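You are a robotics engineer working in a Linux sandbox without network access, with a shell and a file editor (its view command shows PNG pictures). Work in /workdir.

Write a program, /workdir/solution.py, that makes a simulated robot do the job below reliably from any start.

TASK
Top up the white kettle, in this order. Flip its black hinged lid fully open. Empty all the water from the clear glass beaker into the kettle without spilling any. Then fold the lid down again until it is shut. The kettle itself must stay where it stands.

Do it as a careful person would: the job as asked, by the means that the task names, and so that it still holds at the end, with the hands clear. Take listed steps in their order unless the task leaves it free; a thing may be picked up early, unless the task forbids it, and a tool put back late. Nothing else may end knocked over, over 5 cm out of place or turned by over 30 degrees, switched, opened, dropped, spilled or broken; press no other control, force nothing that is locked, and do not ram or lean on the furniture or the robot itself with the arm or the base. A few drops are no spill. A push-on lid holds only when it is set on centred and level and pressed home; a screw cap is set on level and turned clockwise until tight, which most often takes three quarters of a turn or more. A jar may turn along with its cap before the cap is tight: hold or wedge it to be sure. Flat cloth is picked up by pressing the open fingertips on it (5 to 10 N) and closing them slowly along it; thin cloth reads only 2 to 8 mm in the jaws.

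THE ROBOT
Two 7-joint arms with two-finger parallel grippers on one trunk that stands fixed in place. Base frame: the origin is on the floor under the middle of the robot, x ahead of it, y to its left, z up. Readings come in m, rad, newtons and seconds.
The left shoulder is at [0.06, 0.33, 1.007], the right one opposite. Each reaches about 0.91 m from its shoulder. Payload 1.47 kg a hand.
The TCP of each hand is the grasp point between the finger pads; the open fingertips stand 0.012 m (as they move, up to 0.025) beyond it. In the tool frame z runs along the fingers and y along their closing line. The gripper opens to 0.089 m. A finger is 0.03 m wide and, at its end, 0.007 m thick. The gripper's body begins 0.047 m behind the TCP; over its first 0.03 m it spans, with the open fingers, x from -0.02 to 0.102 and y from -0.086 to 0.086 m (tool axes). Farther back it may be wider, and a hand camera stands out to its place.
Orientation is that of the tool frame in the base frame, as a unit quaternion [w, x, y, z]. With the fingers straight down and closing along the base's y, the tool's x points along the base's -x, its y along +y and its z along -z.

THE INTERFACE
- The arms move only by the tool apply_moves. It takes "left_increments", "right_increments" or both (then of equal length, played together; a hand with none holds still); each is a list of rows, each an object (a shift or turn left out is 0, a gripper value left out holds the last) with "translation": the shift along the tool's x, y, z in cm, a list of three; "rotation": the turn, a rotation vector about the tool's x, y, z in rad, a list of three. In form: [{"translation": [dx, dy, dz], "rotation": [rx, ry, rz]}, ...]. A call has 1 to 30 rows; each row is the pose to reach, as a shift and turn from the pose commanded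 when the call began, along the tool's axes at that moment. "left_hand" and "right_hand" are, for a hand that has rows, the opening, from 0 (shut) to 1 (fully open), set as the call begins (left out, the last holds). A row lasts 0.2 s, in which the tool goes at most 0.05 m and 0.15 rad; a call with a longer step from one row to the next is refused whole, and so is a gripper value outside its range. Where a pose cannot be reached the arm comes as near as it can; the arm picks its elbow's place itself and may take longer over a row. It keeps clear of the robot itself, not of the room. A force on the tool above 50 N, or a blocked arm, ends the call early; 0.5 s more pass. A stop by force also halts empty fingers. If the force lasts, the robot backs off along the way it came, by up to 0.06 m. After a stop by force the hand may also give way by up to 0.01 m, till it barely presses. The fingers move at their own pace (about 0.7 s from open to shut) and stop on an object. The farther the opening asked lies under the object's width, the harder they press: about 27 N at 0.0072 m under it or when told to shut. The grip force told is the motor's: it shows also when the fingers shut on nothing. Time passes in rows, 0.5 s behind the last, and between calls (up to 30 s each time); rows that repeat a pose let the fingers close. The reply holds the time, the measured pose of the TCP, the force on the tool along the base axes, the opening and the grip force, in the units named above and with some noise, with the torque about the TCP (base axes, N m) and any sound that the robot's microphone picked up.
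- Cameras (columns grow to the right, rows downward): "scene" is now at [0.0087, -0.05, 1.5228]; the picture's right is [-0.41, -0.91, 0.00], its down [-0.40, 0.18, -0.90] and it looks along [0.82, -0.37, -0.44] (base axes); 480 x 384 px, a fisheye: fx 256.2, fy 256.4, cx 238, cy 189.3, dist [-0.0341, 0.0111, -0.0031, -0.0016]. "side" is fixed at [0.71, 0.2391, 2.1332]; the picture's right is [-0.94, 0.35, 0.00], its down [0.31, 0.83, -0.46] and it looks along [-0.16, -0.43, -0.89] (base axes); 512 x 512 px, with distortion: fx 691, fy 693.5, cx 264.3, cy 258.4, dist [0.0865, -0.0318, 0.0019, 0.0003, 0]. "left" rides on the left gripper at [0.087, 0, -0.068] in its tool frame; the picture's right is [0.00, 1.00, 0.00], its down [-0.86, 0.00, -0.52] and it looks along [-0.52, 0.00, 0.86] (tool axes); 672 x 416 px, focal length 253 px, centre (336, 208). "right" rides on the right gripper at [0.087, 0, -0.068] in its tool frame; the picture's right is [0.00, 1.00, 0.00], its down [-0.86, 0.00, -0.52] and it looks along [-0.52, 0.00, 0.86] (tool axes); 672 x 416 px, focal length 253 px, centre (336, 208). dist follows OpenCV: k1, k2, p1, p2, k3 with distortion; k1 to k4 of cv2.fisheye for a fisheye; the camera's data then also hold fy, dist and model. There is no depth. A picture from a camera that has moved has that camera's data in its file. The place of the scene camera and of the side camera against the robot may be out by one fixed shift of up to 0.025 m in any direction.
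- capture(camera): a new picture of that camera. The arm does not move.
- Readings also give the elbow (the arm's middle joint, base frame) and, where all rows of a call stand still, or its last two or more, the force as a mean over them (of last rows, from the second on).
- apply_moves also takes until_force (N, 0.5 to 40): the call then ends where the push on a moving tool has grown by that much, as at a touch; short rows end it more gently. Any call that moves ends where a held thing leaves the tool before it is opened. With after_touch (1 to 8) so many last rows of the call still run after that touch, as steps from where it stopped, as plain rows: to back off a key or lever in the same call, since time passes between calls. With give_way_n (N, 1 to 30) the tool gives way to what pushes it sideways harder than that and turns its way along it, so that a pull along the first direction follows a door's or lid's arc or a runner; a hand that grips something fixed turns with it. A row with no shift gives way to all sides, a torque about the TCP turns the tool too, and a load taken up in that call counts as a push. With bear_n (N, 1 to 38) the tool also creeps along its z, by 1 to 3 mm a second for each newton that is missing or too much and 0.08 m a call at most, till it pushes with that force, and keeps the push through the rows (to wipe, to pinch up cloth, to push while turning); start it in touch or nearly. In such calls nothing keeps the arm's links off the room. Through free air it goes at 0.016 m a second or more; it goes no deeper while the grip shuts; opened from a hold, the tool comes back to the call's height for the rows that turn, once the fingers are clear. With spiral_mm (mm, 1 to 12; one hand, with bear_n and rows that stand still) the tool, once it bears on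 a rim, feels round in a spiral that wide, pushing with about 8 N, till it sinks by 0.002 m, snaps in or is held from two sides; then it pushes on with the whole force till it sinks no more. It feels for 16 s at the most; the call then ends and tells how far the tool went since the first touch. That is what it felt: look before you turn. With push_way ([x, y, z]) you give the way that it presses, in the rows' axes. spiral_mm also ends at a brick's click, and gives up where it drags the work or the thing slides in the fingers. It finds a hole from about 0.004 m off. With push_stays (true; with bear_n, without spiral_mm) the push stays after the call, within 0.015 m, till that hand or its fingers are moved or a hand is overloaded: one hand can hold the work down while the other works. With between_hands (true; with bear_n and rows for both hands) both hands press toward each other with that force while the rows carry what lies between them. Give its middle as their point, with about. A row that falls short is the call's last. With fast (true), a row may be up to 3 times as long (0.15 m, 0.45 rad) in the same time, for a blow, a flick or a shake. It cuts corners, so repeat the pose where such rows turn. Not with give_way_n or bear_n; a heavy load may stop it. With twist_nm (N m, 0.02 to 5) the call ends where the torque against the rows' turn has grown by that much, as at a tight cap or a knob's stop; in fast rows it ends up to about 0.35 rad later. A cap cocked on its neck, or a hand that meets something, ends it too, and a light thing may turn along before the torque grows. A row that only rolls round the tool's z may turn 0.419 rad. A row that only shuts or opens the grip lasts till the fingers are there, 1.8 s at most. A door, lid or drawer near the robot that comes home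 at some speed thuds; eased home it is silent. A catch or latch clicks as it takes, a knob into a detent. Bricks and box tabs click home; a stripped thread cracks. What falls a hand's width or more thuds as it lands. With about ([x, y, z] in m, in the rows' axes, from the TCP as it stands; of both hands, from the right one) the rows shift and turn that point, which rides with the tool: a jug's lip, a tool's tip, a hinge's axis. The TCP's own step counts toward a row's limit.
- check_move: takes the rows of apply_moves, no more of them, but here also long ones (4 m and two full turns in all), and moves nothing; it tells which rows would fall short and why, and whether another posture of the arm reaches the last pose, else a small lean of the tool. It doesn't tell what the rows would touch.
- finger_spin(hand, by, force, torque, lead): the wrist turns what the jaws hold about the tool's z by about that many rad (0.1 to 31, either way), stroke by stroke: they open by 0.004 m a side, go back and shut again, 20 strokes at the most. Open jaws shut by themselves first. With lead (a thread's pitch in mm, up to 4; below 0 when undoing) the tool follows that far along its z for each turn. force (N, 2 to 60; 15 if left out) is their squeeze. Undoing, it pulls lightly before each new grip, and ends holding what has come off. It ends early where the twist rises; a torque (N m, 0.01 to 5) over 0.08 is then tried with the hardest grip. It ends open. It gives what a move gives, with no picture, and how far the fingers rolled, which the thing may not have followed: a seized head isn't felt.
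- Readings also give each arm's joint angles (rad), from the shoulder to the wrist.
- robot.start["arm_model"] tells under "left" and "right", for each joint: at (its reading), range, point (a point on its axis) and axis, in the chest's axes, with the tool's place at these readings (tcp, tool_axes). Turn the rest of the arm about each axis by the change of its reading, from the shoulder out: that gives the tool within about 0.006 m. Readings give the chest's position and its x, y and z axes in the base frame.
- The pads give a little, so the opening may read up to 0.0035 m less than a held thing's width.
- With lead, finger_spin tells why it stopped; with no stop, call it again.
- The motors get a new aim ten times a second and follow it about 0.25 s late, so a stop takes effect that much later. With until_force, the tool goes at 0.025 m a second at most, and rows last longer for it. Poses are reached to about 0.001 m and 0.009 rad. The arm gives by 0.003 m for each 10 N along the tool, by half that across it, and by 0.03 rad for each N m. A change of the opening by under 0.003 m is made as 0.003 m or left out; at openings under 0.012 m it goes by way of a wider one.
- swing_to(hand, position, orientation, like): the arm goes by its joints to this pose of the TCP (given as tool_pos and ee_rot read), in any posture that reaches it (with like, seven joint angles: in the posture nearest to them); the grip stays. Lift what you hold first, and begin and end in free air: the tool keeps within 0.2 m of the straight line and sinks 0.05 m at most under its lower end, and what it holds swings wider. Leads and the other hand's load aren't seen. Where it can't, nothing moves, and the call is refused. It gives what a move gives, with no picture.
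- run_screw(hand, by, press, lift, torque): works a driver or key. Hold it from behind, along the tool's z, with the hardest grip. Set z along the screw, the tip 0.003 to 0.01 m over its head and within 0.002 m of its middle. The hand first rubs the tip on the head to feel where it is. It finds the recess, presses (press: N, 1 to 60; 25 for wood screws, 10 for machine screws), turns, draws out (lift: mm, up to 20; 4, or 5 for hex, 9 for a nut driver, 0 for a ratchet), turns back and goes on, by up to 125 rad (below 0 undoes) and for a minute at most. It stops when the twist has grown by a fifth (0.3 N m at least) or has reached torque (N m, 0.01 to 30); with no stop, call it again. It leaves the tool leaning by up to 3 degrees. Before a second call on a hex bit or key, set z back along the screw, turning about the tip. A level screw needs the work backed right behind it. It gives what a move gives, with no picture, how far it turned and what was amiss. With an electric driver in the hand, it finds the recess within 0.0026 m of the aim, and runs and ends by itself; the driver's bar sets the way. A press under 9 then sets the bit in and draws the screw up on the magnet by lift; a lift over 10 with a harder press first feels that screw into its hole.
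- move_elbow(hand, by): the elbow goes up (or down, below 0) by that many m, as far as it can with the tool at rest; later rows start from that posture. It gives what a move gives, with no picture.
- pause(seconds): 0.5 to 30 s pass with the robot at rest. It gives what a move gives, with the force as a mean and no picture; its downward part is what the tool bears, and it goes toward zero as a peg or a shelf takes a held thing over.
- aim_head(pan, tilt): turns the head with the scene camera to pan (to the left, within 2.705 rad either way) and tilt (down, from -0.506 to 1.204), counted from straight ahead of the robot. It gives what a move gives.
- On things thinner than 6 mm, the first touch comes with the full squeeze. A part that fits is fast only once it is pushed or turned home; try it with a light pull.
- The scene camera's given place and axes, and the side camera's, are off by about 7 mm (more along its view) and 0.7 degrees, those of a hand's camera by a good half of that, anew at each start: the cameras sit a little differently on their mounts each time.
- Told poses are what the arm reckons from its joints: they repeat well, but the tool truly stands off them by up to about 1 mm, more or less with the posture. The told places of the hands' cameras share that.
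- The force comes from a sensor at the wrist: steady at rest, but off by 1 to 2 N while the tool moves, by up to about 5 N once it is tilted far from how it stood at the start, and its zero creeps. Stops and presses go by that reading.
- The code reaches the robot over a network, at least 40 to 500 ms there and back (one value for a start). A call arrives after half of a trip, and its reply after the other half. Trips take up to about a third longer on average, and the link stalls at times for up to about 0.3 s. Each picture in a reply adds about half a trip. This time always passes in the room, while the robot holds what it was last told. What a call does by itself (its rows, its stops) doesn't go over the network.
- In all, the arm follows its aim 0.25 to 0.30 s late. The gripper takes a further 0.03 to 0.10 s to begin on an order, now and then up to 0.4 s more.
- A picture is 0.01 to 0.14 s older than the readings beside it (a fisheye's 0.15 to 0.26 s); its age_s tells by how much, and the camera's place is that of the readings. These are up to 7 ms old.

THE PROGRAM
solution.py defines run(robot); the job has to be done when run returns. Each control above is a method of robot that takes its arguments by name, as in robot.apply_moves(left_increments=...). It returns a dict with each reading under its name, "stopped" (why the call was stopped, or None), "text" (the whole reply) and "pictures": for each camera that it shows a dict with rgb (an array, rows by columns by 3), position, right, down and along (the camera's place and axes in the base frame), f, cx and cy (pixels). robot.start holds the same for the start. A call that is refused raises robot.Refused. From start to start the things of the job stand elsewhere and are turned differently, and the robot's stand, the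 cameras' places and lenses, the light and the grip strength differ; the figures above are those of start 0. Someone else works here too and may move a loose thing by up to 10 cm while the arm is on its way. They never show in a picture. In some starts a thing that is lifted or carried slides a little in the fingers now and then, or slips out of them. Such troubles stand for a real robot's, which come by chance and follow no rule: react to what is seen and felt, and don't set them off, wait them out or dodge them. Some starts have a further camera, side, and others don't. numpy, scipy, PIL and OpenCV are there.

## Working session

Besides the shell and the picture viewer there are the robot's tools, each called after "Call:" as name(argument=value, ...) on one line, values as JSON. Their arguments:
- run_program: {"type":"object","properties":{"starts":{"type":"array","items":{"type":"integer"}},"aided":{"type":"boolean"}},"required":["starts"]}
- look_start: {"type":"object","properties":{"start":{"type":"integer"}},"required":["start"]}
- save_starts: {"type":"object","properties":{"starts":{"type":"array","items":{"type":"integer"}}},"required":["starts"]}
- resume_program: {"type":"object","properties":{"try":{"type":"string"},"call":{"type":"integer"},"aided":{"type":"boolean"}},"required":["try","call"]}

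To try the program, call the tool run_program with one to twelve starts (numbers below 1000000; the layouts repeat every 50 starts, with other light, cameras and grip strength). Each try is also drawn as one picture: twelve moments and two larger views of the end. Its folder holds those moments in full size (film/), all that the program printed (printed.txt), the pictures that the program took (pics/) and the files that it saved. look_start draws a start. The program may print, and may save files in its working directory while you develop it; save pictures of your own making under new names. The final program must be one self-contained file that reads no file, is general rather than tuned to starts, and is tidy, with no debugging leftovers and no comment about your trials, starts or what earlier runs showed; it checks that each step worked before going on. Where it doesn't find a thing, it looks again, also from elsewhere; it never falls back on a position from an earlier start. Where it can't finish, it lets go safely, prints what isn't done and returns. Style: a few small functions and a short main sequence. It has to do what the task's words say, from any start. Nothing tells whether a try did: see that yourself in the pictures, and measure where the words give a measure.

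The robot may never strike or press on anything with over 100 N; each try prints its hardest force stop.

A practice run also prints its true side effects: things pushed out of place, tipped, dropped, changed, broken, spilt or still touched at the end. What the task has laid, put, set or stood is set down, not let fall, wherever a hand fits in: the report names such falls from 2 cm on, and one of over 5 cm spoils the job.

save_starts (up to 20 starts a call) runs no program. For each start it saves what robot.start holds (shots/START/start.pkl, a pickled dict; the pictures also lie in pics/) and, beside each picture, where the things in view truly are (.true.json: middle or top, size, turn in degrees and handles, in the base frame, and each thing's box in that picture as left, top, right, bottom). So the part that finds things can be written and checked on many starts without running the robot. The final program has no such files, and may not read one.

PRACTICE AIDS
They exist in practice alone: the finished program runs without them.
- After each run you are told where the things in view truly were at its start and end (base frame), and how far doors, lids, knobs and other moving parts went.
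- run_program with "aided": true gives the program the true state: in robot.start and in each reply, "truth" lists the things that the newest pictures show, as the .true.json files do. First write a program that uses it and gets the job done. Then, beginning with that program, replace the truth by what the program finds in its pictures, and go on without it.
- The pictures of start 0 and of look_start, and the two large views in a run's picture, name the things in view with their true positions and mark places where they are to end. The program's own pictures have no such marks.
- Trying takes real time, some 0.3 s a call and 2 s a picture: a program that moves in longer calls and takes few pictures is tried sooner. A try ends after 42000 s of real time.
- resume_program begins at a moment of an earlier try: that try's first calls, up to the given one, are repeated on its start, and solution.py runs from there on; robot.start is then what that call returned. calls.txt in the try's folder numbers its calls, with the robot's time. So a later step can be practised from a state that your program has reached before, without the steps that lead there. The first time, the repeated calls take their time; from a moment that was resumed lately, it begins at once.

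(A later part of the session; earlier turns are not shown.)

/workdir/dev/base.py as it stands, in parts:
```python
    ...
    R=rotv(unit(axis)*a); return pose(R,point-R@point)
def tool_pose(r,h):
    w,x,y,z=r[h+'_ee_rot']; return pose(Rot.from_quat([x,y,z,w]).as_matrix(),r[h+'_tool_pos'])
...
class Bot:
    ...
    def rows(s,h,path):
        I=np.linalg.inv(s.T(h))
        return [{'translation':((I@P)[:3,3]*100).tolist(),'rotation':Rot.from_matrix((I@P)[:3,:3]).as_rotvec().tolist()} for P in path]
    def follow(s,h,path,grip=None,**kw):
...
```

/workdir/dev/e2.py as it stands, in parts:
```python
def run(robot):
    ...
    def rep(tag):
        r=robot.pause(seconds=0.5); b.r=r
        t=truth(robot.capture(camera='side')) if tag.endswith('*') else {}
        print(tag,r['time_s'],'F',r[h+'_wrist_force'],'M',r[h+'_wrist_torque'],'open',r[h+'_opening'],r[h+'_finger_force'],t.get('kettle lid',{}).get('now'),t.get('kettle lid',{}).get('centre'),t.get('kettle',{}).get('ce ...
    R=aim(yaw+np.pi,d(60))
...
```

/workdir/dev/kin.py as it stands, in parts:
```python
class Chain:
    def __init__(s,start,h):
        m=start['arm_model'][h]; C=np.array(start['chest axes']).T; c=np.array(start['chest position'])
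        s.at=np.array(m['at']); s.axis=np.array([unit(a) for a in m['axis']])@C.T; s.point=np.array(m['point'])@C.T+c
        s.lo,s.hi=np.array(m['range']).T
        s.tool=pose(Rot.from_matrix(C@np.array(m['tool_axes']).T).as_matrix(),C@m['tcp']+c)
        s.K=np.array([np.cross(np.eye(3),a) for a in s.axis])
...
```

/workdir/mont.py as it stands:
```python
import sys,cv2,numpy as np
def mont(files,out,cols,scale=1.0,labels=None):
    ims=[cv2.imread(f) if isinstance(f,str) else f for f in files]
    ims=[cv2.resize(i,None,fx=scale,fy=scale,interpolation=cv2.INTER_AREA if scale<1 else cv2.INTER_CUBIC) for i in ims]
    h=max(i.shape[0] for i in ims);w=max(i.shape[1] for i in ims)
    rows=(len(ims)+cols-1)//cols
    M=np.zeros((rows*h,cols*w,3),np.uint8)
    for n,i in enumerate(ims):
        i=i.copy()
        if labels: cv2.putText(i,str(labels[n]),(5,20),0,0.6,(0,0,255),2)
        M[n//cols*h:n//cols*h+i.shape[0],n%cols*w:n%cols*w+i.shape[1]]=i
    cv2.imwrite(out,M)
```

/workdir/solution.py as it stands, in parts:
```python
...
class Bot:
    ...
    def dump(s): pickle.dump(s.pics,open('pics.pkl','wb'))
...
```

View /workdir/v/a.png

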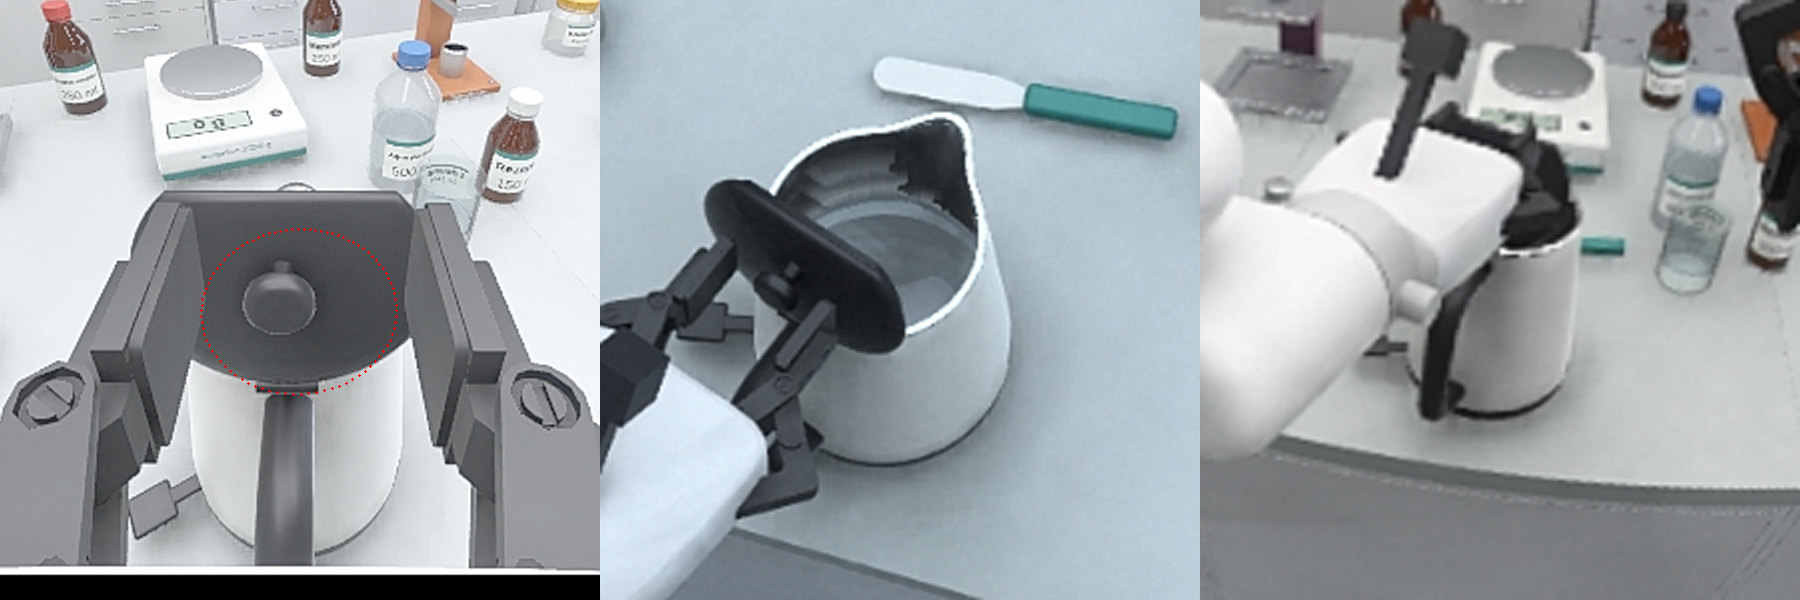

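```bash
cd /workdir; mkdir -p src; cat > src/a_geom.py <<'E'
"""Top up the kettle: open its lid, empty the beaker into it, shut the lid.

Poses are 4x4 matrices in the base frame, and most helpers take whole arrays of them.
The kettle's frame stands on the bench under the lid's middle, x toward the handle.
The beaker's frame lies in the middle of its rim, z up its axis.
"""
import itertools

import cv2
import numpy as np
from scipy import ndimage, optimize
from scipy.spatial.transform import Rotation

rad = np.radians
X, Y, Z = 0, 1, 2

BENCH_Z = 0.9
KETTLE_HEIGHT = 0.196
LID_RADIUS = 0.058
HINGE = (0.0582, 0, 0.199)          # in the kettle's frame
KNOB = (-0.0162, 0, 0.023)          # from the lid's middle
LID_OPEN = rad(82)
BEAKER_HEIGHT, RIM_RADIUS, WALL_RADIUS = 0.092, 0.035, 0.033
FULL_TILT = rad(115)
JAW_SPAN = 0.089


class Failed(Exception):
    """A step did not work; the text tells what was wrong."""


# ---------------------------------------------------------------- geometry

def shift(x=0.0, y=0.0, z=0.0):
    xyz = np.stack(np.broadcast_arrays(x, y, z), -1)
    pose = np.tile(np.eye(4), xyz.shape[:-1] + (1, 1))
    pose[..., :3, 3] = xyz
    return pose


def turn(axis, angle):
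    i, j = (axis + 1) % 3, (axis + 2) % 3
    pose = np.tile(np.eye(4), np.shape(angle) + (1, 1))
    pose[..., i, i] = pose[..., j, j] = np.cos(angle)
    pose[..., j, i], pose[..., i, j] = np.sin(angle), -np.sin(angle)
    return pose


def aim(heading, pitch):
    """Tool orientation: fingers toward heading, pitch below level, camera on top."""
    return turn(Z, heading) @ turn(Y, pitch - np.pi / 2) @ turn(X, np.pi)


def place(pose, points):
    return points @ np.swapaxes(pose[..., :3, :3], -1, -2) + pose[..., None, :3, 3]


def bearing(vector):
    return np.arctan2(vector[..., 1], vector[..., 0])


def ring(radius, z, count=24, span=np.pi):
    angle = ((np.arange(count) + 0.5) / count * 2 - 1) * span
    return np.c_[radius * np.cos(angle), radius * np.sin(angle), np.full(count, z)]


def rotation_between(a, b):
    """Rotation vector from a to b, in a's axes."""
    relative = np.swapaxes(a[..., :3, :3], -1, -2) @ b[..., :3, :3]
    return Rotation.from_matrix(relative.reshape(-1, 3, 3)).as_rotvec().reshape(relative.shape[:-1])


def blend(a, b, part):
    """The pose that lies the given part of the way from a to b."""
    part = np.asarray(part)[..., None]
    vector = rotation_between(a, b) * part
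    pose = shift(*np.moveaxis(a[..., :3, 3] * (1 - part) + b[..., :3, 3] * part, -1, 0))
    step = Rotation.from_rotvec(vector.reshape(-1, 3)).as_matrix()
    pose[..., :3, :3] = a[..., :3, :3] @ step.reshape(vector.shape + (3,))
    return pose


def legs(stops, count):
    """Straight paths through the stops, with count poses to each leg."""
    stops = [stop[..., None, :, :] for stop in np.broadcast_arrays(*stops)]
    part = np.arange(1, count + 1) / count
    return np.concatenate([blend(a, b, part) for a, b in zip(stops, stops[1:])], -3)


def eased(path, step, turn_step):
    """Rows along a path that start and stop softly and keep within the given steps."""
    length = np.maximum(np.linalg.norm(np.diff(path[:, :3, 3], axis=0), axis=1) / step,
                        np.linalg.norm(rotation_between(path[:-1], path[1:]), axis=1) / turn_step)
    reached = np.r_[0, np.cumsum(length + 1e-9)]
    count = int(reached[-1]) + 3
    speed = np.minimum(np.minimum(np.arange(count) + 1, count - np.arange(count)), 3)
    index = np.interp(np.cumsum(speed) / speed.sum() * reached[-1], reached, np.arange(len(path)))
    low = np.minimum(index.astype(int), len(path) - 2)
    return blend(path[low], path[low + 1], index - low)


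def grid(*ranges):
    """Every combination of the given values, one flat array for each range."""
    return [axis.ravel() for axis in np.meshgrid(*ranges, indexing="ij")]


def lid_frame(kettle, angle):
    return kettle @ shift(*HINGE) @ turn(Y, angle) @ shift(-HINGE[0])


# ---------------------------------------------------------------- shapes to keep apart

def cylinder(frame, x, y, bottom, top, radius):
    return frame @ shift(x, y, (bottom + top) / 2), radius, (top - bottom) / 2


def kettle_solids(kettle, lid_angle=None):
    solids = [cylinder(kettle, *size) for size in [
        (0, 0, 0, 0.1, 0.078), (0, 0, 0.1, 0.15, 0.069), (0, 0, 0.15, 0.196, 0.063),    # body
        (-0.055, 0, 0.15, 0.196, 0.028), (0.053, -0.1, 0, 0.035, 0.025),                # spout, switch
        (0.07, 0, 0.03, 0.205, 0.016), (0.097, 0, 0.03, 0.205, 0.016), (0.123, 0, 0.03, 0.195, 0.016)]]
    if lid_angle is not None:
        lid = lid_frame(kettle, lid_angle)
        solids += [cylinder(lid, 0, 0, -0.005, 0.009, LID_RADIUS), cylinder(lid, KNOB[0], 0, 0, 0.028, 0.012)]
    return solids


def beaker_solids(beaker):
    return [cylinder(beaker, 0, 0, -BEAKER_HEIGHT, 0, RIM_RADIUS)]


def distance(points, solids):
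    """From each point to the bench or the nearest of the solids; below zero inside."""
    flat = points.reshape(-1, 3).astype(np.float32)
    nearest = flat[:, 2] - BENCH_Z
    for frame, radius, half in solids:
        x, y, z = np.float32(frame[:3, :3].T) @ (flat - np.float32(frame[:3, 3])).T
        side, end = np.sqrt(x * x + y * y) - radius, np.abs(z) - half
        outside = np.sqrt(np.maximum(side, 0) ** 2 + np.maximum(end, 0) ** 2)
        nearest = np.minimum(nearest, outside + np.minimum(np.maximum(side, end), 0))
    return nearest.reshape(points.shape[:-1])


def hand_balls(opening, with_tips=True):
    """The hand as balls (x, y, z, radius) in the tool frame."""
    y = opening / 2
    tip = 0.055 * np.sqrt(1 - ((y - 0.009) / 0.055) ** 2) - 0.03
    half = [(0, y + 0.02, tip - 0.052, 0.02), (0, y / 2 + 0.036, tip / 2 - 0.078, 0.021),
            (0, 0.022, -0.07, 0.024), (0, 0.02, -0.11, 0.038)]
    if with_tips:
        half += [(x, y + thick, tip - back, 0.008) for x in (-0.008, 0.008)
                 for thick, back in ((0.001, 0.006), (0.006, 0.025))]
    middle = [(0.087, 0, -0.07, 0.024), (0.06, 0, -0.105, 0.018), (0, 0, -0.15, 0.043),
              (0, 0, -0.2, 0.045), (0, 0, -0.25, 0.052)]
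    return np.r_[half, np.array(half) * (1, -1, 1, 1), middle]


def loaded_balls(grip):
    """The hand with the beaker in it; grip is the tool's pose in the beaker's frame."""
    wall = np.concatenate([ring(RIM_RADIUS, z, 10) for z in np.linspace(-BEAKER_HEIGHT, 0, 4)])
    return np.r_[hand_balls(2 * WALL_RADIUS), np.c_[place(np.linalg.inv(grip), wall), np.full(len(wall), 0.001)]]


def clearance(paths, balls, solids):
    """The least room that the balls have along each path."""
    return (distance(place(paths, balls[:, :3]), solids) - balls[:, 3]).min((-1, -2))


def crowding(room):
    """Cost of passing that close to something."""
    return np.where(room > 0, np.clip(1 - room / 0.03, 0, 1) ** 2 * 4, 20 - 1000 * room)


E
cat > src/b_arm.py <<'E'
# ---------------------------------------------------------------- the arms

class Arm:
    """One arm: its kinematic model, its last readings and its moves."""

    def __init__(self, robot, side):
        self.robot, self.side, self.reply = robot, side, robot.start
        model = robot.start["arm_model"][side]
        chest, origin = np.array(robot.start["chest axes"]), np.array(robot.start["chest position"])
        self.axes = np.array(model["axis"]) @ chest
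        self.axes /= np.linalg.norm(self.axes, axis=1, keepdims=True)
        self.points = np.array(model["point"]) @ chest + origin
        self.zero, (self.low, self.high) = np.array(model["at"]), np.array(model["range"]).T
        self.tool = shift(*(model["tcp"] @ chest + origin))
        self.tool[:3, :3] = Rotation.from_matrix((model["tool_axes"] @ chest).T).as_matrix()
        self.shoulder = self.points[0]
        self.commanded = self.pose

    def read(self, name):
        return np.array(self.reply[f"{self.side}_{name}"])

    @property
    def pose(self):
        pose = shift(*self.read("tool_pos"))
        pose[:3, :3] = Rotation.from_quat(np.roll(self.read("ee_rot"), -1)).as_matrix()
        return pose

    def forward(self, joints):
        """Tool poses, joint axes and joint points for rows of joint angles."""
        spin, offset = np.tile(np.eye(3), (len(joints), 1, 1)), np.zeros((len(joints), 3))
        axes, points = [], []
        for axis, point, angle in zip(self.axes, self.points, (joints - self.zero).T[..., None, None]):
            axes.append(spin @ axis)
            points.append(spin @ point + offset)
            cross = np.cross(np.eye(3), axis)
            spin = spin @ (np.eye(3) + np.sin(angle) * cross + (1 - np.cos(angle)) * (cross @ cross))
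            offset = points[-1] - spin @ point
        moved = shift(*offset.T)
        moved[:, :3, :3] = spin
        return moved @ self.tool, np.stack(axes, 1), np.stack(points, 1)

    def rehearse(self, paths, solids, joints):
        """Follow the paths with the model from these joints. Returns their costs and last joints."""
        joints = np.broadcast_to(joints, (len(paths), 7))
        cost, links = np.zeros(len(paths)), []
        for goal in np.swapaxes(paths, 0, 1):
            before = joints
            for _ in range(4):
                tool, axes, points = self.forward(joints)
                twist = (tool[:, :3, :3] @ rotation_between(tool, goal)[..., None])[..., 0]
                error = np.c_[goal[:, :3, 3] - tool[:, :3, 3], 0.3 * twist]
                effect = np.concatenate([np.cross(axes, tool[:, None, :3, 3] - points), 0.3 * axes], 2)
                damped = np.swapaxes(effect, 1, 2) @ effect + 2e-4 * np.eye(6)
                step = (effect @ np.linalg.solve(damped, error[..., None]))[..., 0]
                joints = joints + step / np.maximum(np.abs(step).max(1, keepdims=True) / 0.4, 1)
            margin = np.minimum(joints - self.low, self.high - joints).min(1)
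            strain = (np.clip(1 - margin / 0.5, 0, None) ** 2 * 4 + 50 * (margin < 0.05)
                      + np.clip(1 - (joints[:, 3] - 0.45) / 0.7, 0, None) ** 2 * 4
                      + np.clip(np.abs(joints - before).max(1) / 0.3 - 0.7, 0, None) ** 2
                      + 50 * (np.linalg.norm(error, axis=1) > 0.002))
            cost = np.maximum(cost, strain)
            links += [points[:, 3] + part * (points[:, 4] - points[:, 3]) for part in (0, 0.25, 0.5, 0.75, 1)]
        room = distance(np.stack(links, 1), solids).min(1) - 0.07
        return cost + crowding(room), joints

    def rows(self, poses):
        shifts = (np.linalg.inv(self.commanded) @ poses)[:, :3, 3] * 100
        return {f"{self.side}_increments": [{"translation": t.tolist(), "rotation": r.tolist()}
                                            for t, r in zip(shifts, rotation_between(self.commanded, poses))]}

    def play(self, poses, **options):
        """One call of rows. Returns whether it ran to its end."""
        self.reply = self.robot.apply_moves(**self.rows(poses), **options)
        missed = np.linalg.norm(self.pose[:3, 3] - poses[-1, :3, 3])
        self.commanded = self.pose if self.reply["stopped"] or missed > 0.004 else poses[-1]
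        return not self.reply["stopped"] and missed < 0.012

    def follow(self, path, step=0.035, turn_step=0.11, **options):
        """Move along a path, or straight to one pose, through free air."""
        poses = eased(np.r_[self.commanded[None], np.reshape(path, (-1, 4, 4))], step, turn_step)
        for part in np.array_split(poses, (len(poses) + 29) // 30):
            if not self.play(part, **options):
                raise Failed(f"the {self.side} arm stopped short ({self.reply['stopped'] or 'out of reach'})")

    def feel(self, path, force):
        """Creep along a short path until the push grows by force. Returns whether it did."""
        poses = eased(np.r_[self.commanded[None], np.reshape(path, (-1, 4, 4))], 0.002, 0.03)
        parts = np.array_split(poses, (len(poses) + 29) // 30)
        return not all(self.play(part, until_force=force) for part in parts)

    def jaws(self, width):
        """Drive the fingers toward this opening and return the one reached."""
        self.play(self.commanded[None], **{f"{self.side}_hand": width / JAW_SPAN})
        return float(self.read("opening"))

    def rest(self, seconds=0.5):
        """Hold still and return the mean force on the tool."""
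        self.reply = self.robot.pause(seconds=seconds)
        return self.read("wrist_force")

    def raised(self, heading):
        """Joints that hold the hand high and near the shoulder, its camera looking down along heading."""
        return np.array([heading * np.sign(self.axes[0, Z]), -0.55, 0, 1.55, 0, 0.55, 0])

    def swing(self, joints):
        goal = self.forward(joints[None])[0][0]
        quaternion = np.roll(Rotation.from_matrix(goal[:3, :3]).as_quat(), 1)
        self.reply = self.robot.swing_to(hand=self.side, position=goal[:3, 3].tolist(),
                                         orientation=quaternion.tolist(), like=joints.tolist())
        if self.reply["stopped"] or np.linalg.norm(self.pose[:3, 3] - goal[:3, 3]) > 0.01:
            self.commanded = self.pose
            raise Failed(f"the {self.side} arm was held up in a swing")
        self.commanded = goal


E
cat > dev/lib.py <<'E'
import sys,glob,pickle,json,time
sys.path.insert(0,'/workdir')
for f in sorted(glob.glob('/workdir/src/[a-y]_*.py')): exec(compile(open(f).read(),f,'exec'))
from mont import mont
np.set_printoptions(precision=3,suppress=True,linewidth=180)
def shot(s):
    d=pickle.load(open(f'/workdir/shots/{s}/start.pkl','rb')); T={}
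    for f in glob.glob(f'/workdir/shots/{s}/pics/*.true.json'):
        for t in json.load(open(f))['things']: T[t['name']]=t
    return d,T
def true_poses(T):
    l=T['kettle lid']; yaw=rad(T['kettle']['yaw']); p=np.array(l['pivot'])
    k=shift(p[0],p[1],0.9)@turn(Z,yaw)@shift(-HINGE[0]); b=T['glass beaker']['centre']
    return k,shift(b[0],b[1],b[2]+0.046)
class Fake:
    def __init__(s,d): s.start=d
E
cat > /tmp/t.py <<'E'
exec(open('dev/lib.py').read())
d,T=shot(0)
print(aim(0.3,0.4)[:3,:3])
for side in('left','right'):
  a=Arm(Fake(d),side)
  for q in ([0,-0.55,0,1.55,0,0.55,0],[0,-0.55,0,1.3,0,0.9,0],[0,-0.8,0,1.7,0,1.0,0],[0,-0.6,0,1.5,0,1.3,0],[0.5,-0.7,0,1.5,0,1.35,0]):
    t,ax,p=a.forward(np.array([q])); print(side,q,t[0,:3,3],t[0,:3,2],t[0,:3,0],p[0,3],p[0,4])
E
python3 /tmp/t.py
```

```text
[[ 0.372  0.296  0.88 ]
 [ 0.115 -0.955  0.272]
 [ 0.921  0.    -0.389]]
left [0, -0.55, 0, 1.55, 0, 0.55, 0] [0.443 0.33  1.616] [1.    0.    0.021] [-0.021  0.     1.   ] [-0.048  0.33   1.284] [0.198 0.33  1.535]
left [0, -0.55, 0, 1.3, 0, 0.9, 0] [0.38  0.33  1.644] [ 0.997  0.    -0.079] [0.079 0.    0.997] [-0.048  0.33   1.284] [0.128 0.33  1.588]
left [0, -0.8, 0, 1.7, 0, 1.0, 0] [0.365 0.33  1.515] [ 0.946  0.    -0.323] [0.323 0.    0.946] [-0.114  0.33   1.249] [0.106 0.33  1.522]
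left [0, -0.6, 0, 1.5, 0, 1.3, 0] [0.402 0.33  1.468] [ 0.808  0.    -0.589] [0.589 0.    0.808] [-0.062  0.33   1.278] [0.158 0.33  1.552]
left [0.5, -0.7, 0, 1.5, 0, 1.35, 0] [0.316 0.19  1.488] [ 0.735 -0.401 -0.547] [ 0.481 -0.262  0.837] [-0.071  0.401  1.265] [0.098 0.309 1.559]
right [0, -0.55, 0, 1.55, 0, 0.55, 0] [ 0.443 -0.33   1.616] [1.    0.    0.021] [-0.021 -0.     1.   ] [-0.048 -0.33   1.284] [ 0.198 -0.33   1.534]
right [0, -0.55, 0, 1.3, 0, 0.9, 0] [ 0.381 -0.33   1.644] [ 0.997  0.    -0.079] [ 0.079 -0.     0.997] [-0.048 -0.33   1.284] [ 0.128 -0.33   1.588]
right [0, -0.8, 0, 1.7, 0, 1.0, 0] [ 0.365 -0.33   1.514] [ 0.946  0.    -0.323] [ 0.323 -0.     0.946] [-0.114 -0.33   1.249] [ 0.107 -0.33   1.522]
right [0, -0.6, 0, 1.5, 0, 1.3, 0] [ 0.402 -0.33   1.468] [ 0.808  0.    -0.589] [0.589 0.    0.808] [-0.062 -0.33   1.278] [ 0.158 -0.33   1.552]
right [0.5, -0.7, 0, 1.5, 0, 1.35, 0] [ 0.316 -0.19   1.488] [ 0.734  0.401 -0.547] [0.48  0.262 0.837] [-0.07  -0.401  1.265] [ 0.098 -0.309  1.559]
```

```bash
cd /workdir; sed -i 's/-0.55, 0, 1.55, 0, 0.55, 0\]/-0.65, 0, 1.75, 0, 1.55, 0]/' src/b_arm.py; cat > src/c_plan.py <<'E'
# ---------------------------------------------------------------- planning

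def knob_hold(kettle, style, angle):
    """Tool pose on the knob with the lid at angle. A style is the fingers' heading over the lid and
    their pitch with it shut and open: the knob pivots between the pads by the difference."""
    heading, shut, opened = style
    pitch = shut + (opened - shut) * angle / LID_OPEN
    return lid_frame(kettle, angle) @ shift(*KNOB) @ aim(heading, pitch) @ shift(0.006, 0, -0.019)


def backed(pose, back):
    return pose @ shift(z=-back)


def lifted(pose, height):
    return shift(z=np.maximum(height - pose[..., Z, 3], 0)) @ pose


def lid_route(arm, home, kettle, style, start, end):
    """The stops from home to the knob with the lid at start, and from the knob at end back home."""
    def stops(angle):
        hold = knob_hold(kettle, style, angle)
        near = backed(hold, 0.05)
        return [home, blend(lifted(near, 1.2 + 0.1 * np.sin(angle)), home, 0.25), near, hold]
    return stops(start), stops(end)[::-1]


def plan_lid(arm, heading, kettle, start, end, others):
    """The cheapest way for this arm to take the lid from start to end, as (cost, style)."""
    styles = np.array(grid(rad(np.arange(0, 360, 15)), *[rad(np.arange(20, 96, 15))] * 2))
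    joints = arm.raised(heading)
    home = arm.forward(joints[None])[0][0]
    come, leave = lid_route(arm, home, kettle, styles, start, end)
    angles = np.linspace(start, end, 9)
    arc = np.stack([knob_hold(kettle, styles, angle) for angle in angles], 1)
    room = np.min([clearance(arc[:, [i]], hand_balls(0.06, False), kettle_solids(kettle, angle) + others)
                   for i, angle in enumerate(angles)], 0)
    cost = crowding(room) + 2 * (styles[1] - styles[2]) ** 2 + 0.5 * np.cos(styles[1:]).sum(0) ** 2
    keep = np.flatnonzero(cost < 10)
    come, arc, leave, cost = legs(come, 6)[keep], arc[keep], legs(leave, 6)[keep], cost[keep]
    cost += crowding(clearance(come[:, :12], hand_balls(JAW_SPAN), kettle_solids(kettle, start) + others))
    cost += crowding(clearance(leave[:, 5:], hand_balls(0.06), kettle_solids(kettle, end) + others))
    cost += arm.rehearse(np.concatenate([come, arc, leave], 1), kettle_solids(kettle, LID_OPEN) + others, joints)[0]
    return cost.min(), styles[:, keep[cost.argmin()]]


def beaker_grip(pitch):
    """Tool pose in the frame of a beaker whose x points away from the hand."""
    return shift(z=-0.034) @ aim(0, pitch) @ shift(z=-0.004)


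def grasp_route(home, hold):
    near = shift(z=0.02) @ backed(hold, 0.085)
    return [home, blend(lifted(near, 1.2), home, 0.15), near, hold]


def tipped(kettle, style, tilt):
    """Pose of the beaker with its lip over the kettle's mouth. A style is the heading of the
    stream and the place of the lip on the beaker's rim."""
    heading, lip = style
    over_rim = np.minimum(0.06 / np.tan(np.maximum(tilt, 0.1)), BEAKER_HEIGHT * np.cos(tilt))
    height = KETTLE_HEIGHT + 0.018 + np.maximum(over_rim, 0)
    mouth = place(kettle, np.array([[-0.012, 0, 0]]))[0]
    return (shift(mouth[X], mouth[Y], mouth[Z] + height) @ turn(Z, heading) @ shift(-0.012)
            @ turn(Y, tilt) @ shift(-RIM_RADIUS) @ turn(Z, -lip))


def plan_pour(arm, joints, hold, grip, kettle, others):
    """The cheapest way to pour with the beaker taken at hold, as (cost, carrying stops, style)."""
    facing, lip, detour, rise = grid(rad(np.arange(-90, 91, 15)), rad(np.arange(-100, 101, 20)), [0, 0.15], [0, 0.1])
    styles = np.array([bearing(kettle[:3, 3] - arm.shoulder) + facing + lip, lip])
    solids, balls = kettle_solids(kettle, LID_OPEN) + others, loaded_balls(grip)
    pour = np.stack([tipped(kettle, styles, tilt) @ grip for tilt in np.linspace(0, FULL_TILT, 11)], 1)
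    cost = np.repeat(crowding(clearance(pour[::4], balls, solids)), 4) + 2 * detour + 4 * rise
    keep = np.argsort(cost)[:160]
    styles, pour, cost, detour, rise = styles[:, keep], pour[keep], cost[keep], detour[keep], rise[keep]
    high = lifted(hold, pour[0, 0, Z, 3])
    away = (shift(z=rise) @ pour[:, 0] @ np.linalg.inv(grip) @ shift(-detour) @ grip)
    stops = [hold, high, shift(z=rise) @ blend(high, away, 0.5), away, pour[:, 0]]
    carry = legs(stops, 4)
    cost += crowding(clearance(carry[:, 3:], balls, solids))
    cost += arm.rehearse(np.concatenate([carry, pour], 1), solids, joints)[0]
    best = cost.argmin()
    return cost[best], np.array(np.broadcast_arrays(*stops))[:, best], styles[:, best]


def plan_grasp(arm, heading, beaker, kettle, others):
    """The cheapest way for this arm to take the beaker and pour from it, as (cost, heading, pitch)."""
    facing, pitch = grid(rad(np.arange(-75, 76, 15)), rad([25, 35, 45]))
    headings = bearing(beaker[:3, 3] - arm.shoulder) + facing
    joints = arm.raised(heading)
    holds = beaker @ turn(Z, headings) @ beaker_grip(pitch)
    paths = legs(grasp_route(arm.forward(joints[None])[0][0], holds), 6)
    solids = kettle_solids(kettle, LID_OPEN) + others
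    cost, joints = arm.rehearse(paths, solids, joints)
    cost += crowding(clearance(paths, hand_balls(JAW_SPAN), solids)) + 0.3 * facing ** 2
    best = (np.inf, headings[0], pitch[0])
    for i in np.concatenate([np.argsort(cost + 1e3 * (pitch != value))[:2] for value in np.unique(pitch)]):
        if cost[i] < min(best[0], 30):
            total = cost[i] + plan_pour(arm, joints[i], holds[i], beaker_grip(pitch[i]), kettle, others)[0]
            best = min(best, (total, headings[i], pitch[i]))
    return best


E
cat > /tmp/t.py <<'E'
exec(open('dev/lib.py').read())
for s in range(int(sys.argv[1]),40,2):
    d,T=shot(s); K,B=true_poses(T); out=f'{s:2d} K{K[:2,3]} yaw {T["kettle"]["yaw"]:5.0f} '
    t=time.time()
    for side in('left','right'):
        a=Arm(Fake(d),side); hd=bearing(K[:3,3]-a.shoulder)
        c,st=plan_lid(a,hd,K,0,LID_OPEN,beaker_solids(B)); out+=f'| {side[0]} {c:5.1f} {np.degrees(st).round().astype(int)}'
    t1=time.time()-t
    for side in('left','right'):
        a=Arm(Fake(d),side); hd=bearing(B[:3,3]-a.shoulder)
        c,h,p=plan_grasp(a,hd,B,K,[]); out+=f'|| {side[0]} {c:5.1f} {np.degrees(h-hd):.0f} {np.degrees(p):.0f}'
    print(out,f'{t1:.1f} {time.time()-t-t1:.1f}',flush=True)
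E
export OMP_NUM_THREADS=1; python3 /tmp/t.py 0 > /tmp/o0 & python3 /tmp/t.py 1 > /tmp/o1; wait; sort -n /tmp/o0 /tmp/o1
```

```text
 0 K[ 0.595 -0.138] yaw    25 | l   2.8 [285  35  20]| r  52.1 [315  65  65]|| l   inf -75 25|| r   3.0 -15 25 1.5 1.1
 1 K[0.62  0.078] yaw    -4 | l  52.5 [30 50 50]| r  52.8 [180  80  95]|| l   4.4 30 25|| r   4.7 0 25 1.6 2.1
 2 K[0.593 0.133] yaw   163 | l   0.3 [165  80  95]| r   0.7 [210  50  65]|| l  64.6 0 35|| r  56.6 0 35 1.4 2.0
 3 K[ 0.58  -0.066] yaw    92 | l   0.3 [210  65  80]| r   1.2 [285  50  35]|| l  57.0 15 25|| r   3.9 45 25 1.5 1.7
 4 K[0.596 0.255] yaw    69 | l   0.7 [300  65  50]| r  52.3 [345  80  65]|| l   4.0 15 25|| r   3.8 0 25 1.4 1.9
 5 K[0.649 0.19 ] yaw   -82 | l   1.2 [75 50 35]| r   1.3 [150  35  65]|| l   5.3 -15 25|| r  56.0 15 25 1.5 1.9
 6 K[ 0.659 -0.081] yaw  -168 | l   0.7 [165  50  65]| r   0.7 [225  65  80]|| l  66.7 0 25|| r  71.6 0 45 1.4 1.3
 7 K[0.584 0.022] yaw   162 | l   0.7 [135  65  80]| r   0.3 [210  65  80]|| l   inf -75 25|| r  56.3 0 25 1.3 1.1
 8 K[ 0.613 -0.014] yaw   105 | l   0.3 [210  65  80]| r   1.0 [285  65  50]|| l  57.5 30 25|| r   8.4 15 25 1.6 2.1
 9 K[ 0.605 -0.085] yaw    29 | l   1.7 [285  50  35]| r  52.1 [ 0 80 65]|| l   inf -75 25|| r   3.0 30 25 1.6 1.1
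10 K[0.666 0.202] yaw  -102 | l   0.7 [60 65 50]| r   1.5 [165  35  65]|| l  35.1 15 25|| r  56.6 -15 25 1.5 2.2
11 K[0.688 0.129] yaw  -179 | l   0.8 [180  65  95]| r   1.4 [195  35  65]|| l  66.0 0 35|| r  56.7 0 25 1.4 2.1
12 K[0.627 0.222] yaw    30 | l   3.6 [285  50  20]| r  52.1 [15 80 65]|| l   3.1 0 25|| r   3.8 -30 25 1.5 2.0
13 K[ 0.522 -0.019] yaw    79 | l   0.3 [195  65  80]| r   3.0 [270  50  35]|| l   inf -75 25|| r   2.8 0 25 1.4 1.1
14 K[0.601 0.11 ] yaw    27 | l   2.9 [270  50  35]| r  53.5 [15 80 65]|| l   3.4 0 25|| r   3.0 -30 25 1.5 2.1
15 K[ 0.626 -0.009] yaw  -152 | l   0.3 [135  65  80]| r   0.6 [180  65  95]|| l   inf -75 25|| r  98.4 30 25 1.6 1.1
16 K[ 0.583 -0.161] yaw   100 | l   0.8 [195  50  65]| r   0.4 [210  65  65]|| l   inf -75 25|| r   6.2 0 25 1.3 1.0
17 K[0.152 0.638] yaw   -78 | l   0.3 [345  95  80]| r  51.7 [240  95  95]|| l  10.0 45 25|| r  83.6 0 25 1.5 1.8
18 K[ 0.601 -0.037] yaw  -148 | l   0.3 [135  65  80]| r   0.5 [165  65  80]|| l   inf -75 25|| r  69.4 -30 25 1.4 1.1
19 K[0.633 0.115] yaw    90 | l   0.3 [210  65  80]| r   5.8 [270  35  20]|| l  35.4 0 25|| r   5.7 0 25 1.4 2.0
20 K[0.717 0.232] yaw   163 | l   1.4 [225  65  80]| r   3.4 [225  20  65]|| l  73.6 0 45|| r  56.6 -30 35 1.6 2.2
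21 K[ 0.614 -0.054] yaw   106 | l   0.4 [210  65  80]| r   0.8 [285  65  50]|| l   inf -75 25|| r   5.3 0 25 1.5 1.1
22 K[0.649 0.154] yaw   -87 | l   1.3 [75 50 35]| r   0.9 [135  50  80]|| l   7.6 0 25|| r  58.2 0 35 1.6 2.0
23 K[ 0.64  -0.177] yaw   104 | l   1.2 [210  50  80]| r   0.4 [210  65  65]|| l   inf -75 25|| r   7.1 0 25 1.6 1.2
24 K[ 0.657 -0.   ] yaw   -73 | l   7.3 [90 20 20]| r   0.7 [60 50 65]|| l   4.4 -15 25|| r  34.7 -45 25 1.6 2.2
25 K[0.592 0.238] yaw   109 | l   0.1 [210  80  80]| r   5.6 [270  35  20]|| l  35.0 -15 25|| r   6.4 0 25 1.7 2.1
26 K[0.693 0.133] yaw    83 | l   0.7 [300  50  65]| r  52.0 [345  95  65]|| l   inf -75 25|| r   4.4 15 25 1.6 1.2
27 K[0.594 0.177] yaw  -114 | l   0.1 [135  80  80]| r   1.0 [180  50  80]|| l   inf -75 25|| r  74.4 0 45 1.6 1.1
28 K[0.598 0.365] yaw   -69 | l   0.8 [60 65 50]| r   4.7 [135  20  65]|| l   4.9 0 25|| r  55.9 30 35 1.5 2.0
29 K[0.67  0.207] yaw  -145 | l   0.3 [165  65  80]| r   3.2 [210  35  95]|| l  58.3 0 25|| r  97.8 -30 25 1.5 2.1
30 K[ 0.648 -0.007] yaw   178 | l   0.6 [165  65  80]| r   0.5 [195  65  80]|| l   inf -75 25|| r  58.7 0 35 1.5 1.1
31 K[0.618 0.128] yaw    49 | l   1.1 [285  65  50]| r  52.9 [ 0 35 65]|| l   4.8 30 25|| r   3.3 -30 25 1.5 2.0
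32 K[0.685 0.172] yaw   164 | l   0.6 [195  65  80]| r   1.4 [210  35  65]|| l  74.3 -15 25|| r  56.1 -30 25 1.6 2.2
33 K[0.673 0.249] yaw    23 | l  52.7 [15 50 65]| r  54.9 [45 50 50]|| l   3.2 15 25|| r  34.0 15 25 1.5 2.2
34 K[0.543 0.298] yaw   -23 | l   4.5 [75 35 20]| r   2.9 [75 35 20]|| l   3.0 15 25|| r  55.8 -30 25 1.6 2.1
35 K[0.621 0.003] yaw   107 | l   0.3 [195  65  80]| r   1.0 [285  65  50]|| l  64.5 30 25|| r   6.6 0 25 1.6 1.5
36 K[ 0.629 -0.107] yaw   -14 | l  53.1 [225  95  95]| r   6.0 [90 35 20]|| l   3.6 15 25|| r   3.3 -30 25 1.5 2.0
37 K[0.678 0.192] yaw   144 | l   0.5 [165  65  80]| r   3.2 [300  20  35]|| l   inf -75 25|| r  54.7 15 25 1.3 1.0
38 K[0.718 0.061] yaw   170 | l   1.6 [195  50  80]| r   1.0 [210  50  65]|| l  90.3 15 25|| r  54.9 -30 25 1.4 1.7
39 K[ 0.609 -0.073] yaw    42 | l   1.2 [300  50  35]| r  52.6 [345  65  65]|| l  35.9 30 35|| r   2.9 45 25 1.4 2.0
```

```bash
cd /workdir; cat > /tmp/t.py <<'E'
exec(open('dev/lib.py').read())
def reach(a,P):
    c=P[...,:3,3]-0.247*P[...,:3,2]; v=c-a.shoulder; al=(v*P[...,:3,2]).sum(-1); pe=np.sqrt((v*v).sum(-1)-al**2)
    return np.hypot(al,pe-0.076)
rng=np.random.default_rng(0)
for s in [2,6,7,10,11,15,18,20,27,29,30,32,37,38]:
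    d,T=shot(s); K,B=true_poses(T); out=f'{s:2d} K{K[:2,3]} yaw {T["kettle"]["yaw"]:5.0f} '
    a=Arm(Fake(d),'right'); solids=kettle_solids(K,LID_OPEN)
    for pitch in (10,25,40,55):
        grip=beaker_grip(rad(pitch)); balls=loaded_balls(grip)
        facing,lip=grid(rad(np.arange(-120,121,8)),rad(np.arange(-180,180,10)))
        st=np.array([bearing(K[:3,3]-a.shoulder)+facing+lip,lip])
        pour=np.stack([tipped(K,st,t)@grip for t in rad([40,60,80,100,110])],1)
        r=reach(a,pour).max(1); c=clearance(pour,balls,solids)
        r2=np.where(c>0.005,r,9); i=r2.argmin()
        out+=f'| p{pitch} r {r[i]:.3f} c {c[i]:.3f} f{np.degrees(facing[i]):4.0f} l{np.degrees(lip[i]):4.0f}'
    print(out)
E
python3 /tmp/t.py
```

```text
 2 K[0.593 0.133] yaw   163 | p10 r 0.764 c 0.010 f  96 l  60| p25 r 0.790 c 0.007 f 112 l  60| p40 r 0.783 c -0.078 f-120 l-180| p55 r 0.796 c -0.060 f-120 l-180
 6 K[ 0.659 -0.081] yaw  -168 | p10 r 0.857 c 0.012 f 120 l -40| p25 r 0.842 c 0.010 f 120 l -40| p40 r 0.737 c -0.078 f-120 l-180| p55 r 0.750 c -0.055 f-120 l-180
 7 K[0.584 0.022] yaw   162 | p10 r 0.732 c 0.010 f 104 l  60| p25 r 0.752 c 0.007 f 120 l  60| p40 r 0.714 c -0.078 f-120 l-180| p55 r 0.729 c -0.060 f-120 l-180
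10 K[0.666 0.202] yaw  -102 | p10 r 0.948 c 0.010 f-120 l -60| p25 r 0.986 c 0.011 f-120 l  40| p40 r 0.886 c -0.074 f-120 l-180| p55 r 0.897 c -0.060 f-120 l-180
11 K[0.688 0.129] yaw  -179 | p10 r 0.922 c 0.005 f 112 l -20| p25 r 0.959 c 0.011 f 120 l -40| p40 r 0.856 c -0.078 f-120 l-180| p55 r 0.867 c -0.060 f-120 l-180
15 K[ 0.626 -0.009] yaw  -152 | p10 r 0.692 c -0.088 f-120 l-180| p25 r 0.718 c -0.090 f-120 l-180| p40 r 0.739 c -0.078 f-120 l-180| p55 r 0.753 c -0.053 f-120 l-180
18 K[ 0.601 -0.037] yaw  -148 | p10 r 0.828 c 0.007 f-120 l  40| p25 r 0.813 c 0.006 f-120 l  40| p40 r 0.706 c -0.077 f-120 l-180| p55 r 0.721 c -0.053 f-120 l-180
20 K[0.717 0.232] yaw   163 | p10 r 0.906 c 0.010 f  96 l  60| p25 r 0.931 c 0.007 f 112 l  60| p40 r 0.935 c -0.078 f-120 l-180| p55 r 0.945 c -0.060 f-120 l-180
27 K[0.594 0.177] yaw  -114 | p10 r 0.915 c 0.006 f-120 l  30| p25 r 0.922 c 0.010 f-120 l  40| p40 r 0.820 c -0.075 f-120 l-180| p55 r 0.832 c -0.057 f-120 l-180
29 K[0.67  0.207] yaw  -145 | p10 r 1.009 c 0.010 f 120 l -40| p25 r 0.995 c 0.009 f 120 l -40| p40 r 0.893 c -0.078 f-120 l-180| p55 r 0.904 c -0.054 f-120 l-180
30 K[ 0.648 -0.007] yaw   178 | p10 r 0.826 c 0.007 f 120 l  60| p25 r 0.860 c 0.010 f 120 l -40| p40 r 0.755 c -0.078 f-120 l-180| p55 r 0.768 c -0.059 f-120 l-180
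32 K[0.685 0.172] yaw   164 | p10 r 0.850 c 0.007 f  96 l  60| p25 r 0.875 c 0.006 f 112 l  60| p40 r 0.875 c -0.078 f-120 l-180| p55 r 0.886 c -0.060 f-120 l-180
37 K[0.678 0.192] yaw   144 | p10 r 0.787 c 0.010 f  80 l  60| p25 r 0.823 c 0.007 f  96 l  60| p40 r 0.878 c -0.078 f-120 l-180| p55 r 0.889 c -0.061 f-120 l-180
38 K[0.718 0.061] yaw   170 | p10 r 0.882 c 0.010 f 112 l  60| p25 r 0.947 c 0.011 f 120 l -40| p40 r 0.843 c -0.078 f-120 l-180| p55 r 0.855 c -0.060 f-120 l-180
```

```bash
cd /workdir; cat > dev/dbg.py <<'E'
import pickle
PICS=[]
def cap(robot,c,tag='',arm=None):
    r=robot.capture(camera=c); p=dict(r['pictures'][c]); p['tag']=tag; p['cam']=c; p['truth']=r.get('truth')
    if arm is not None: p['tool']=arm.pose; p['opening']=float(arm.read('opening'))
    PICS.append(p); pickle.dump(PICS,open('pics.pkl','wb')); return p
def truth(r): return {x['name']:x for x in r['truth']}
def true_poses(T):
    l=T['kettle lid']; yaw=rad(T['kettle']['yaw']); p=np.array(l['pivot'])
    k=shift(p[0],p[1],0.9)@turn(Z,yaw)@shift(-HINGE[0]); b=T['glass beaker']['centre']
    return k,shift(b[0],b[1],b[2]+0.046)
np.set_printoptions(precision=3,suppress=True,linewidth=180)
E
cat > dev/e3.py <<'E'
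def run(robot):
    K,B=true_poses(truth(robot.start)); arms={s:Arm(robot,s) for s in('left','right')}
    arms['right'].swing(arms['right'].raised(rad(-45)))
    a=arms['left']; hd=bearing(K[:3,3]-a.shoulder); a.swing(a.raised(hd)); home=a.commanded
    c,st=plan_lid(a,hd,K,0,LID_OPEN,beaker_solids(B)); print(c,np.degrees(st))
    come,leave=lid_route(a,home,K,st,0,LID_OPEN)
    a.follow(legs(come[:3],6),left_hand=0.7); a.follow(come[3],0.015); print(a.jaws(0.013),a.rest())
    for ang in (rad(10),rad(45),LID_OPEN):
        a.follow([knob_hold(K,st,x) for x in np.linspace(max(ang-rad(37),0),ang,8)],0.006,0.06); print(a.rest(),a.read('joint angles'))
    a.jaws(0.06); a.follow(legs(leave,6)); a.swing(a.raised(rad(60)))
    a=arms['right']; hd=bearing(B[:3,3]-a.shoulder); a.swing(a.raised(hd)); home=a.commanded
    c,h,p=plan_grasp(a,hd,B,K,[]); grip=beaker_grip(p); hold=B@turn(Z,h)@grip; route=grasp_route(home,hold)
    a.follow(legs(route[:3],6)); cap(robot,'right','near',a); a.follow(hold,0.015); cap(robot,'right','at',a); print('empty',a.rest(2)); print(a.jaws(0.055),a.rest()); cap(robot,'right','gripped',a)
    c,stops,st=plan_pour(a,a.read('joint angles'),hold,grip,K,[]); print(c,np.degrees(st))
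    a.follow(legs(list(stops),4),0.025,0.08); print('full',a.rest(2),a.read('wrist_torque')); cap(robot,'right','over',a)
    last=0
    for t in (30,40,50,60,70,80,85,90,95,100,105,115):
        a.follow([tipped(K,st,x)@grip for x in np.linspace(last,rad(t),6)],0.01,0.03); last=rad(t)
        cap(robot,'right',f't{t}',a)
        print(t,a.rest(3),a.read('wrist_torque'),a.reply.get('heard'))
    a.follow([tipped(K,st,x)@grip for x in np.linspace(last,0,12)]); print('after',a.rest(2)); p=cap(robot,'right','after',a); print(truth(p))
    a.follow(legs(list(stops[:0:-1])+[shift(z=0.01)@hold],4)); print(a.feel(shift(z=-0.005)@hold,2),a.rest(),a.pose[:3,3]-hold[:3,3])
    a.jaws(JAW_SPAN); a.follow(legs(route[::-1],6))
E
cat src/a_*.py src/b_*.py src/c_*.py dev/dbg.py dev/e3.py > solution.py
```

```text
(no output)
```

Call:
run_program(starts=[39], aided=true)

```text
start 39: the program ran to its end; ended at 172 s after 71 calls; force stops 0; side effects: spilled 2 ml, and the words allow no drop; picture: runs/008_start39/film.png
truly, at the start (base frame, m): kettle lid middle [0.608, -0.073, 1.099], turned to -0.0 degrees (shut 0.0, open 82.0); glass beaker middle [0.564, -0.269, 0.946], turned 180.0 degrees; kettle middle [0.629, -0.055, 0.998], turned 42.0 degrees
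truly, at the end (base frame, m): kettle lid middle [0.646, -0.04, 1.156], turned to 82.0 degrees (shut 0.0, open 82.0); glass beaker middle [0.57, -0.265, 0.946], turned -174.0 degrees; kettle middle [0.63, -0.055, 0.998], turned 42.0 degrees
truly, parts that move: kettle lid turns from 0 (shut) to 82 (open) degrees: -0 at the start, -0 to 82 on the way, 82 at the end; kettle switch turns from 0 (shut) to 14 (open) degrees: -0 at the start, -0 to -0 on the way, 0 at the end; compounding scale tare key slides from 0 (shut) to 2 (open) mm: -0 at the start, -0 to -0 on the way, -0 at the end
.6925931081244845 [125.1  40. ]
full [ 0.4 -0.5 -2.9] [0.16 0.04 0.05]
30 [ 0.5 -0.1 -2.6] [0.08 0.06 0.04] None
40 [ 0.3 -0.2 -2.8] [0.11 0.03 0.03] None
50 [ 0.3 -0.1 -2.7] [0.08 0.03 0.03] None
60 [ 0.1 -0.3 -2.7] [0.09 0.   0.03] None
70 [ 0.1 -0.3 -2.1] [0.07 0.01 0.03] None
80 [ 0.1 -0.1 -1.7] [ 0.04 -0.01  0.02] None
85 [ 0.3 -0.3 -1.6] [ 0.05 -0.01  0.04] None
90 [-0.1 -0.3 -1.6] [ 0.04 -0.05  0.04] None
95 [ 0.  -0.1 -1.4] [ 0.01 -0.04  0.02] None
100 [-0.1 -0.1 -1.5] [ 0.   -0.06  0.02] None
105 [-0.1  0.1 -1.4] [-0.03 -0.06 -0.01] None
115 [ 0.1 -0.1 -1.4] [-0.01 -0.03  0.01] None
after [ 0.4 -0.5 -1.6]
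{'kettle lid': {'name': 'kettle lid', 'centre': [0.646, -0.04, 1.156], 'handles': [[0.662, -0.026, 1.176]], 'moves': 'turns', 'axis': [-0.67, 0.74, 0.0], 'pivot': [0.652, -0.035, 1.099], 'now': 82.0, 'shut_open': [0.0, 82.0]}, 'glass beaker': {'name': 'glass beaker', 'centre': [0.627, -0.116, 1.161], 'size': [0.072, 0.07, 0.092], 'yaw': -147.0, 'tilt': 7, 'foot_top_z': [1.109, 1.213]}, 'kettle': {'name': 'kettle', 'centre': [0.63, -0.055, 0.998], 'size': [0.219, 0.156, 0.196], 'yaw': 42.0, 'tilt': 0, 'foot_top_z': [0.9, 1.096], 'handles': [[0.699, 0.008, 1.013]]}, 'kettle switch': {'name': 'kettle switch', 'centre': [0.712, -0.11, 0.922], 'handles': [[0.717, -0.112, 0.926]], 'moves': 'turns', 'axis': [0.31, 0.95, 0.0], 'pivot': [0.675, -0.098, 0.922], 'now': 0.0, 'shut_open': [0.0, 14.0]}, 'lid': {'name': 'lid', 'centre': [0.84, -0.3, 1.028], 'size': [0.034, 0.034, 0.016], 'yaw': -90.0, 'tilt': 0, 'foot_top_z': [1.02, 1.036]}, 'ointment spatula': {'name': 'ointment spatula', 'centre': [0.82, -0.02, 0.908], 'size': [0.2, 0.024, 0.016], 'yaw': 95.0, 'tilt': 0, 'foot_top_z': [0.9, 0.916]}, 'purified water bottle': {'name': 'purified water bottle', 'centre': [0.9, -0.19, 0.989], 'size': [0.076, 0.076, 0.178], 'yaw': -90.0, 'tilt': 0, 'foot_top_z': [0.9, 1.078]}, 'brown medicine bottle': {'name': 'brown medicine bottle', 'centre': [0.84, -0.3, 0.966], 'size': [0.058, 0.058, 0.133], 'yaw': -90.0, 'tilt': 0, 'foot_top_z': [0.9, 1.033]}, 'test weight': {'name': 'test weight', 'centre': [0.88, 0.105, 0.932], 'size': [0.042, 0.042, 0.063], 'yaw': 90.0, 'tilt': 0, 'foot_top_z': [0.9, 0.963]}, 'compounding scale tare key': {'name': 'compounding scale tare key', 'centre': [1.01, -0.062, 0.955], 'handles': [[1.01, -0.062, 0.956]], 'moves': 'slides', 'axis': [0.0, 0.0, -1.0], 'now': -0.0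, 'shut_open': [0.0, 0.002]}}
True [ 0.4 -0.4 -1.2] [ 0.    -0.     0.003]
```

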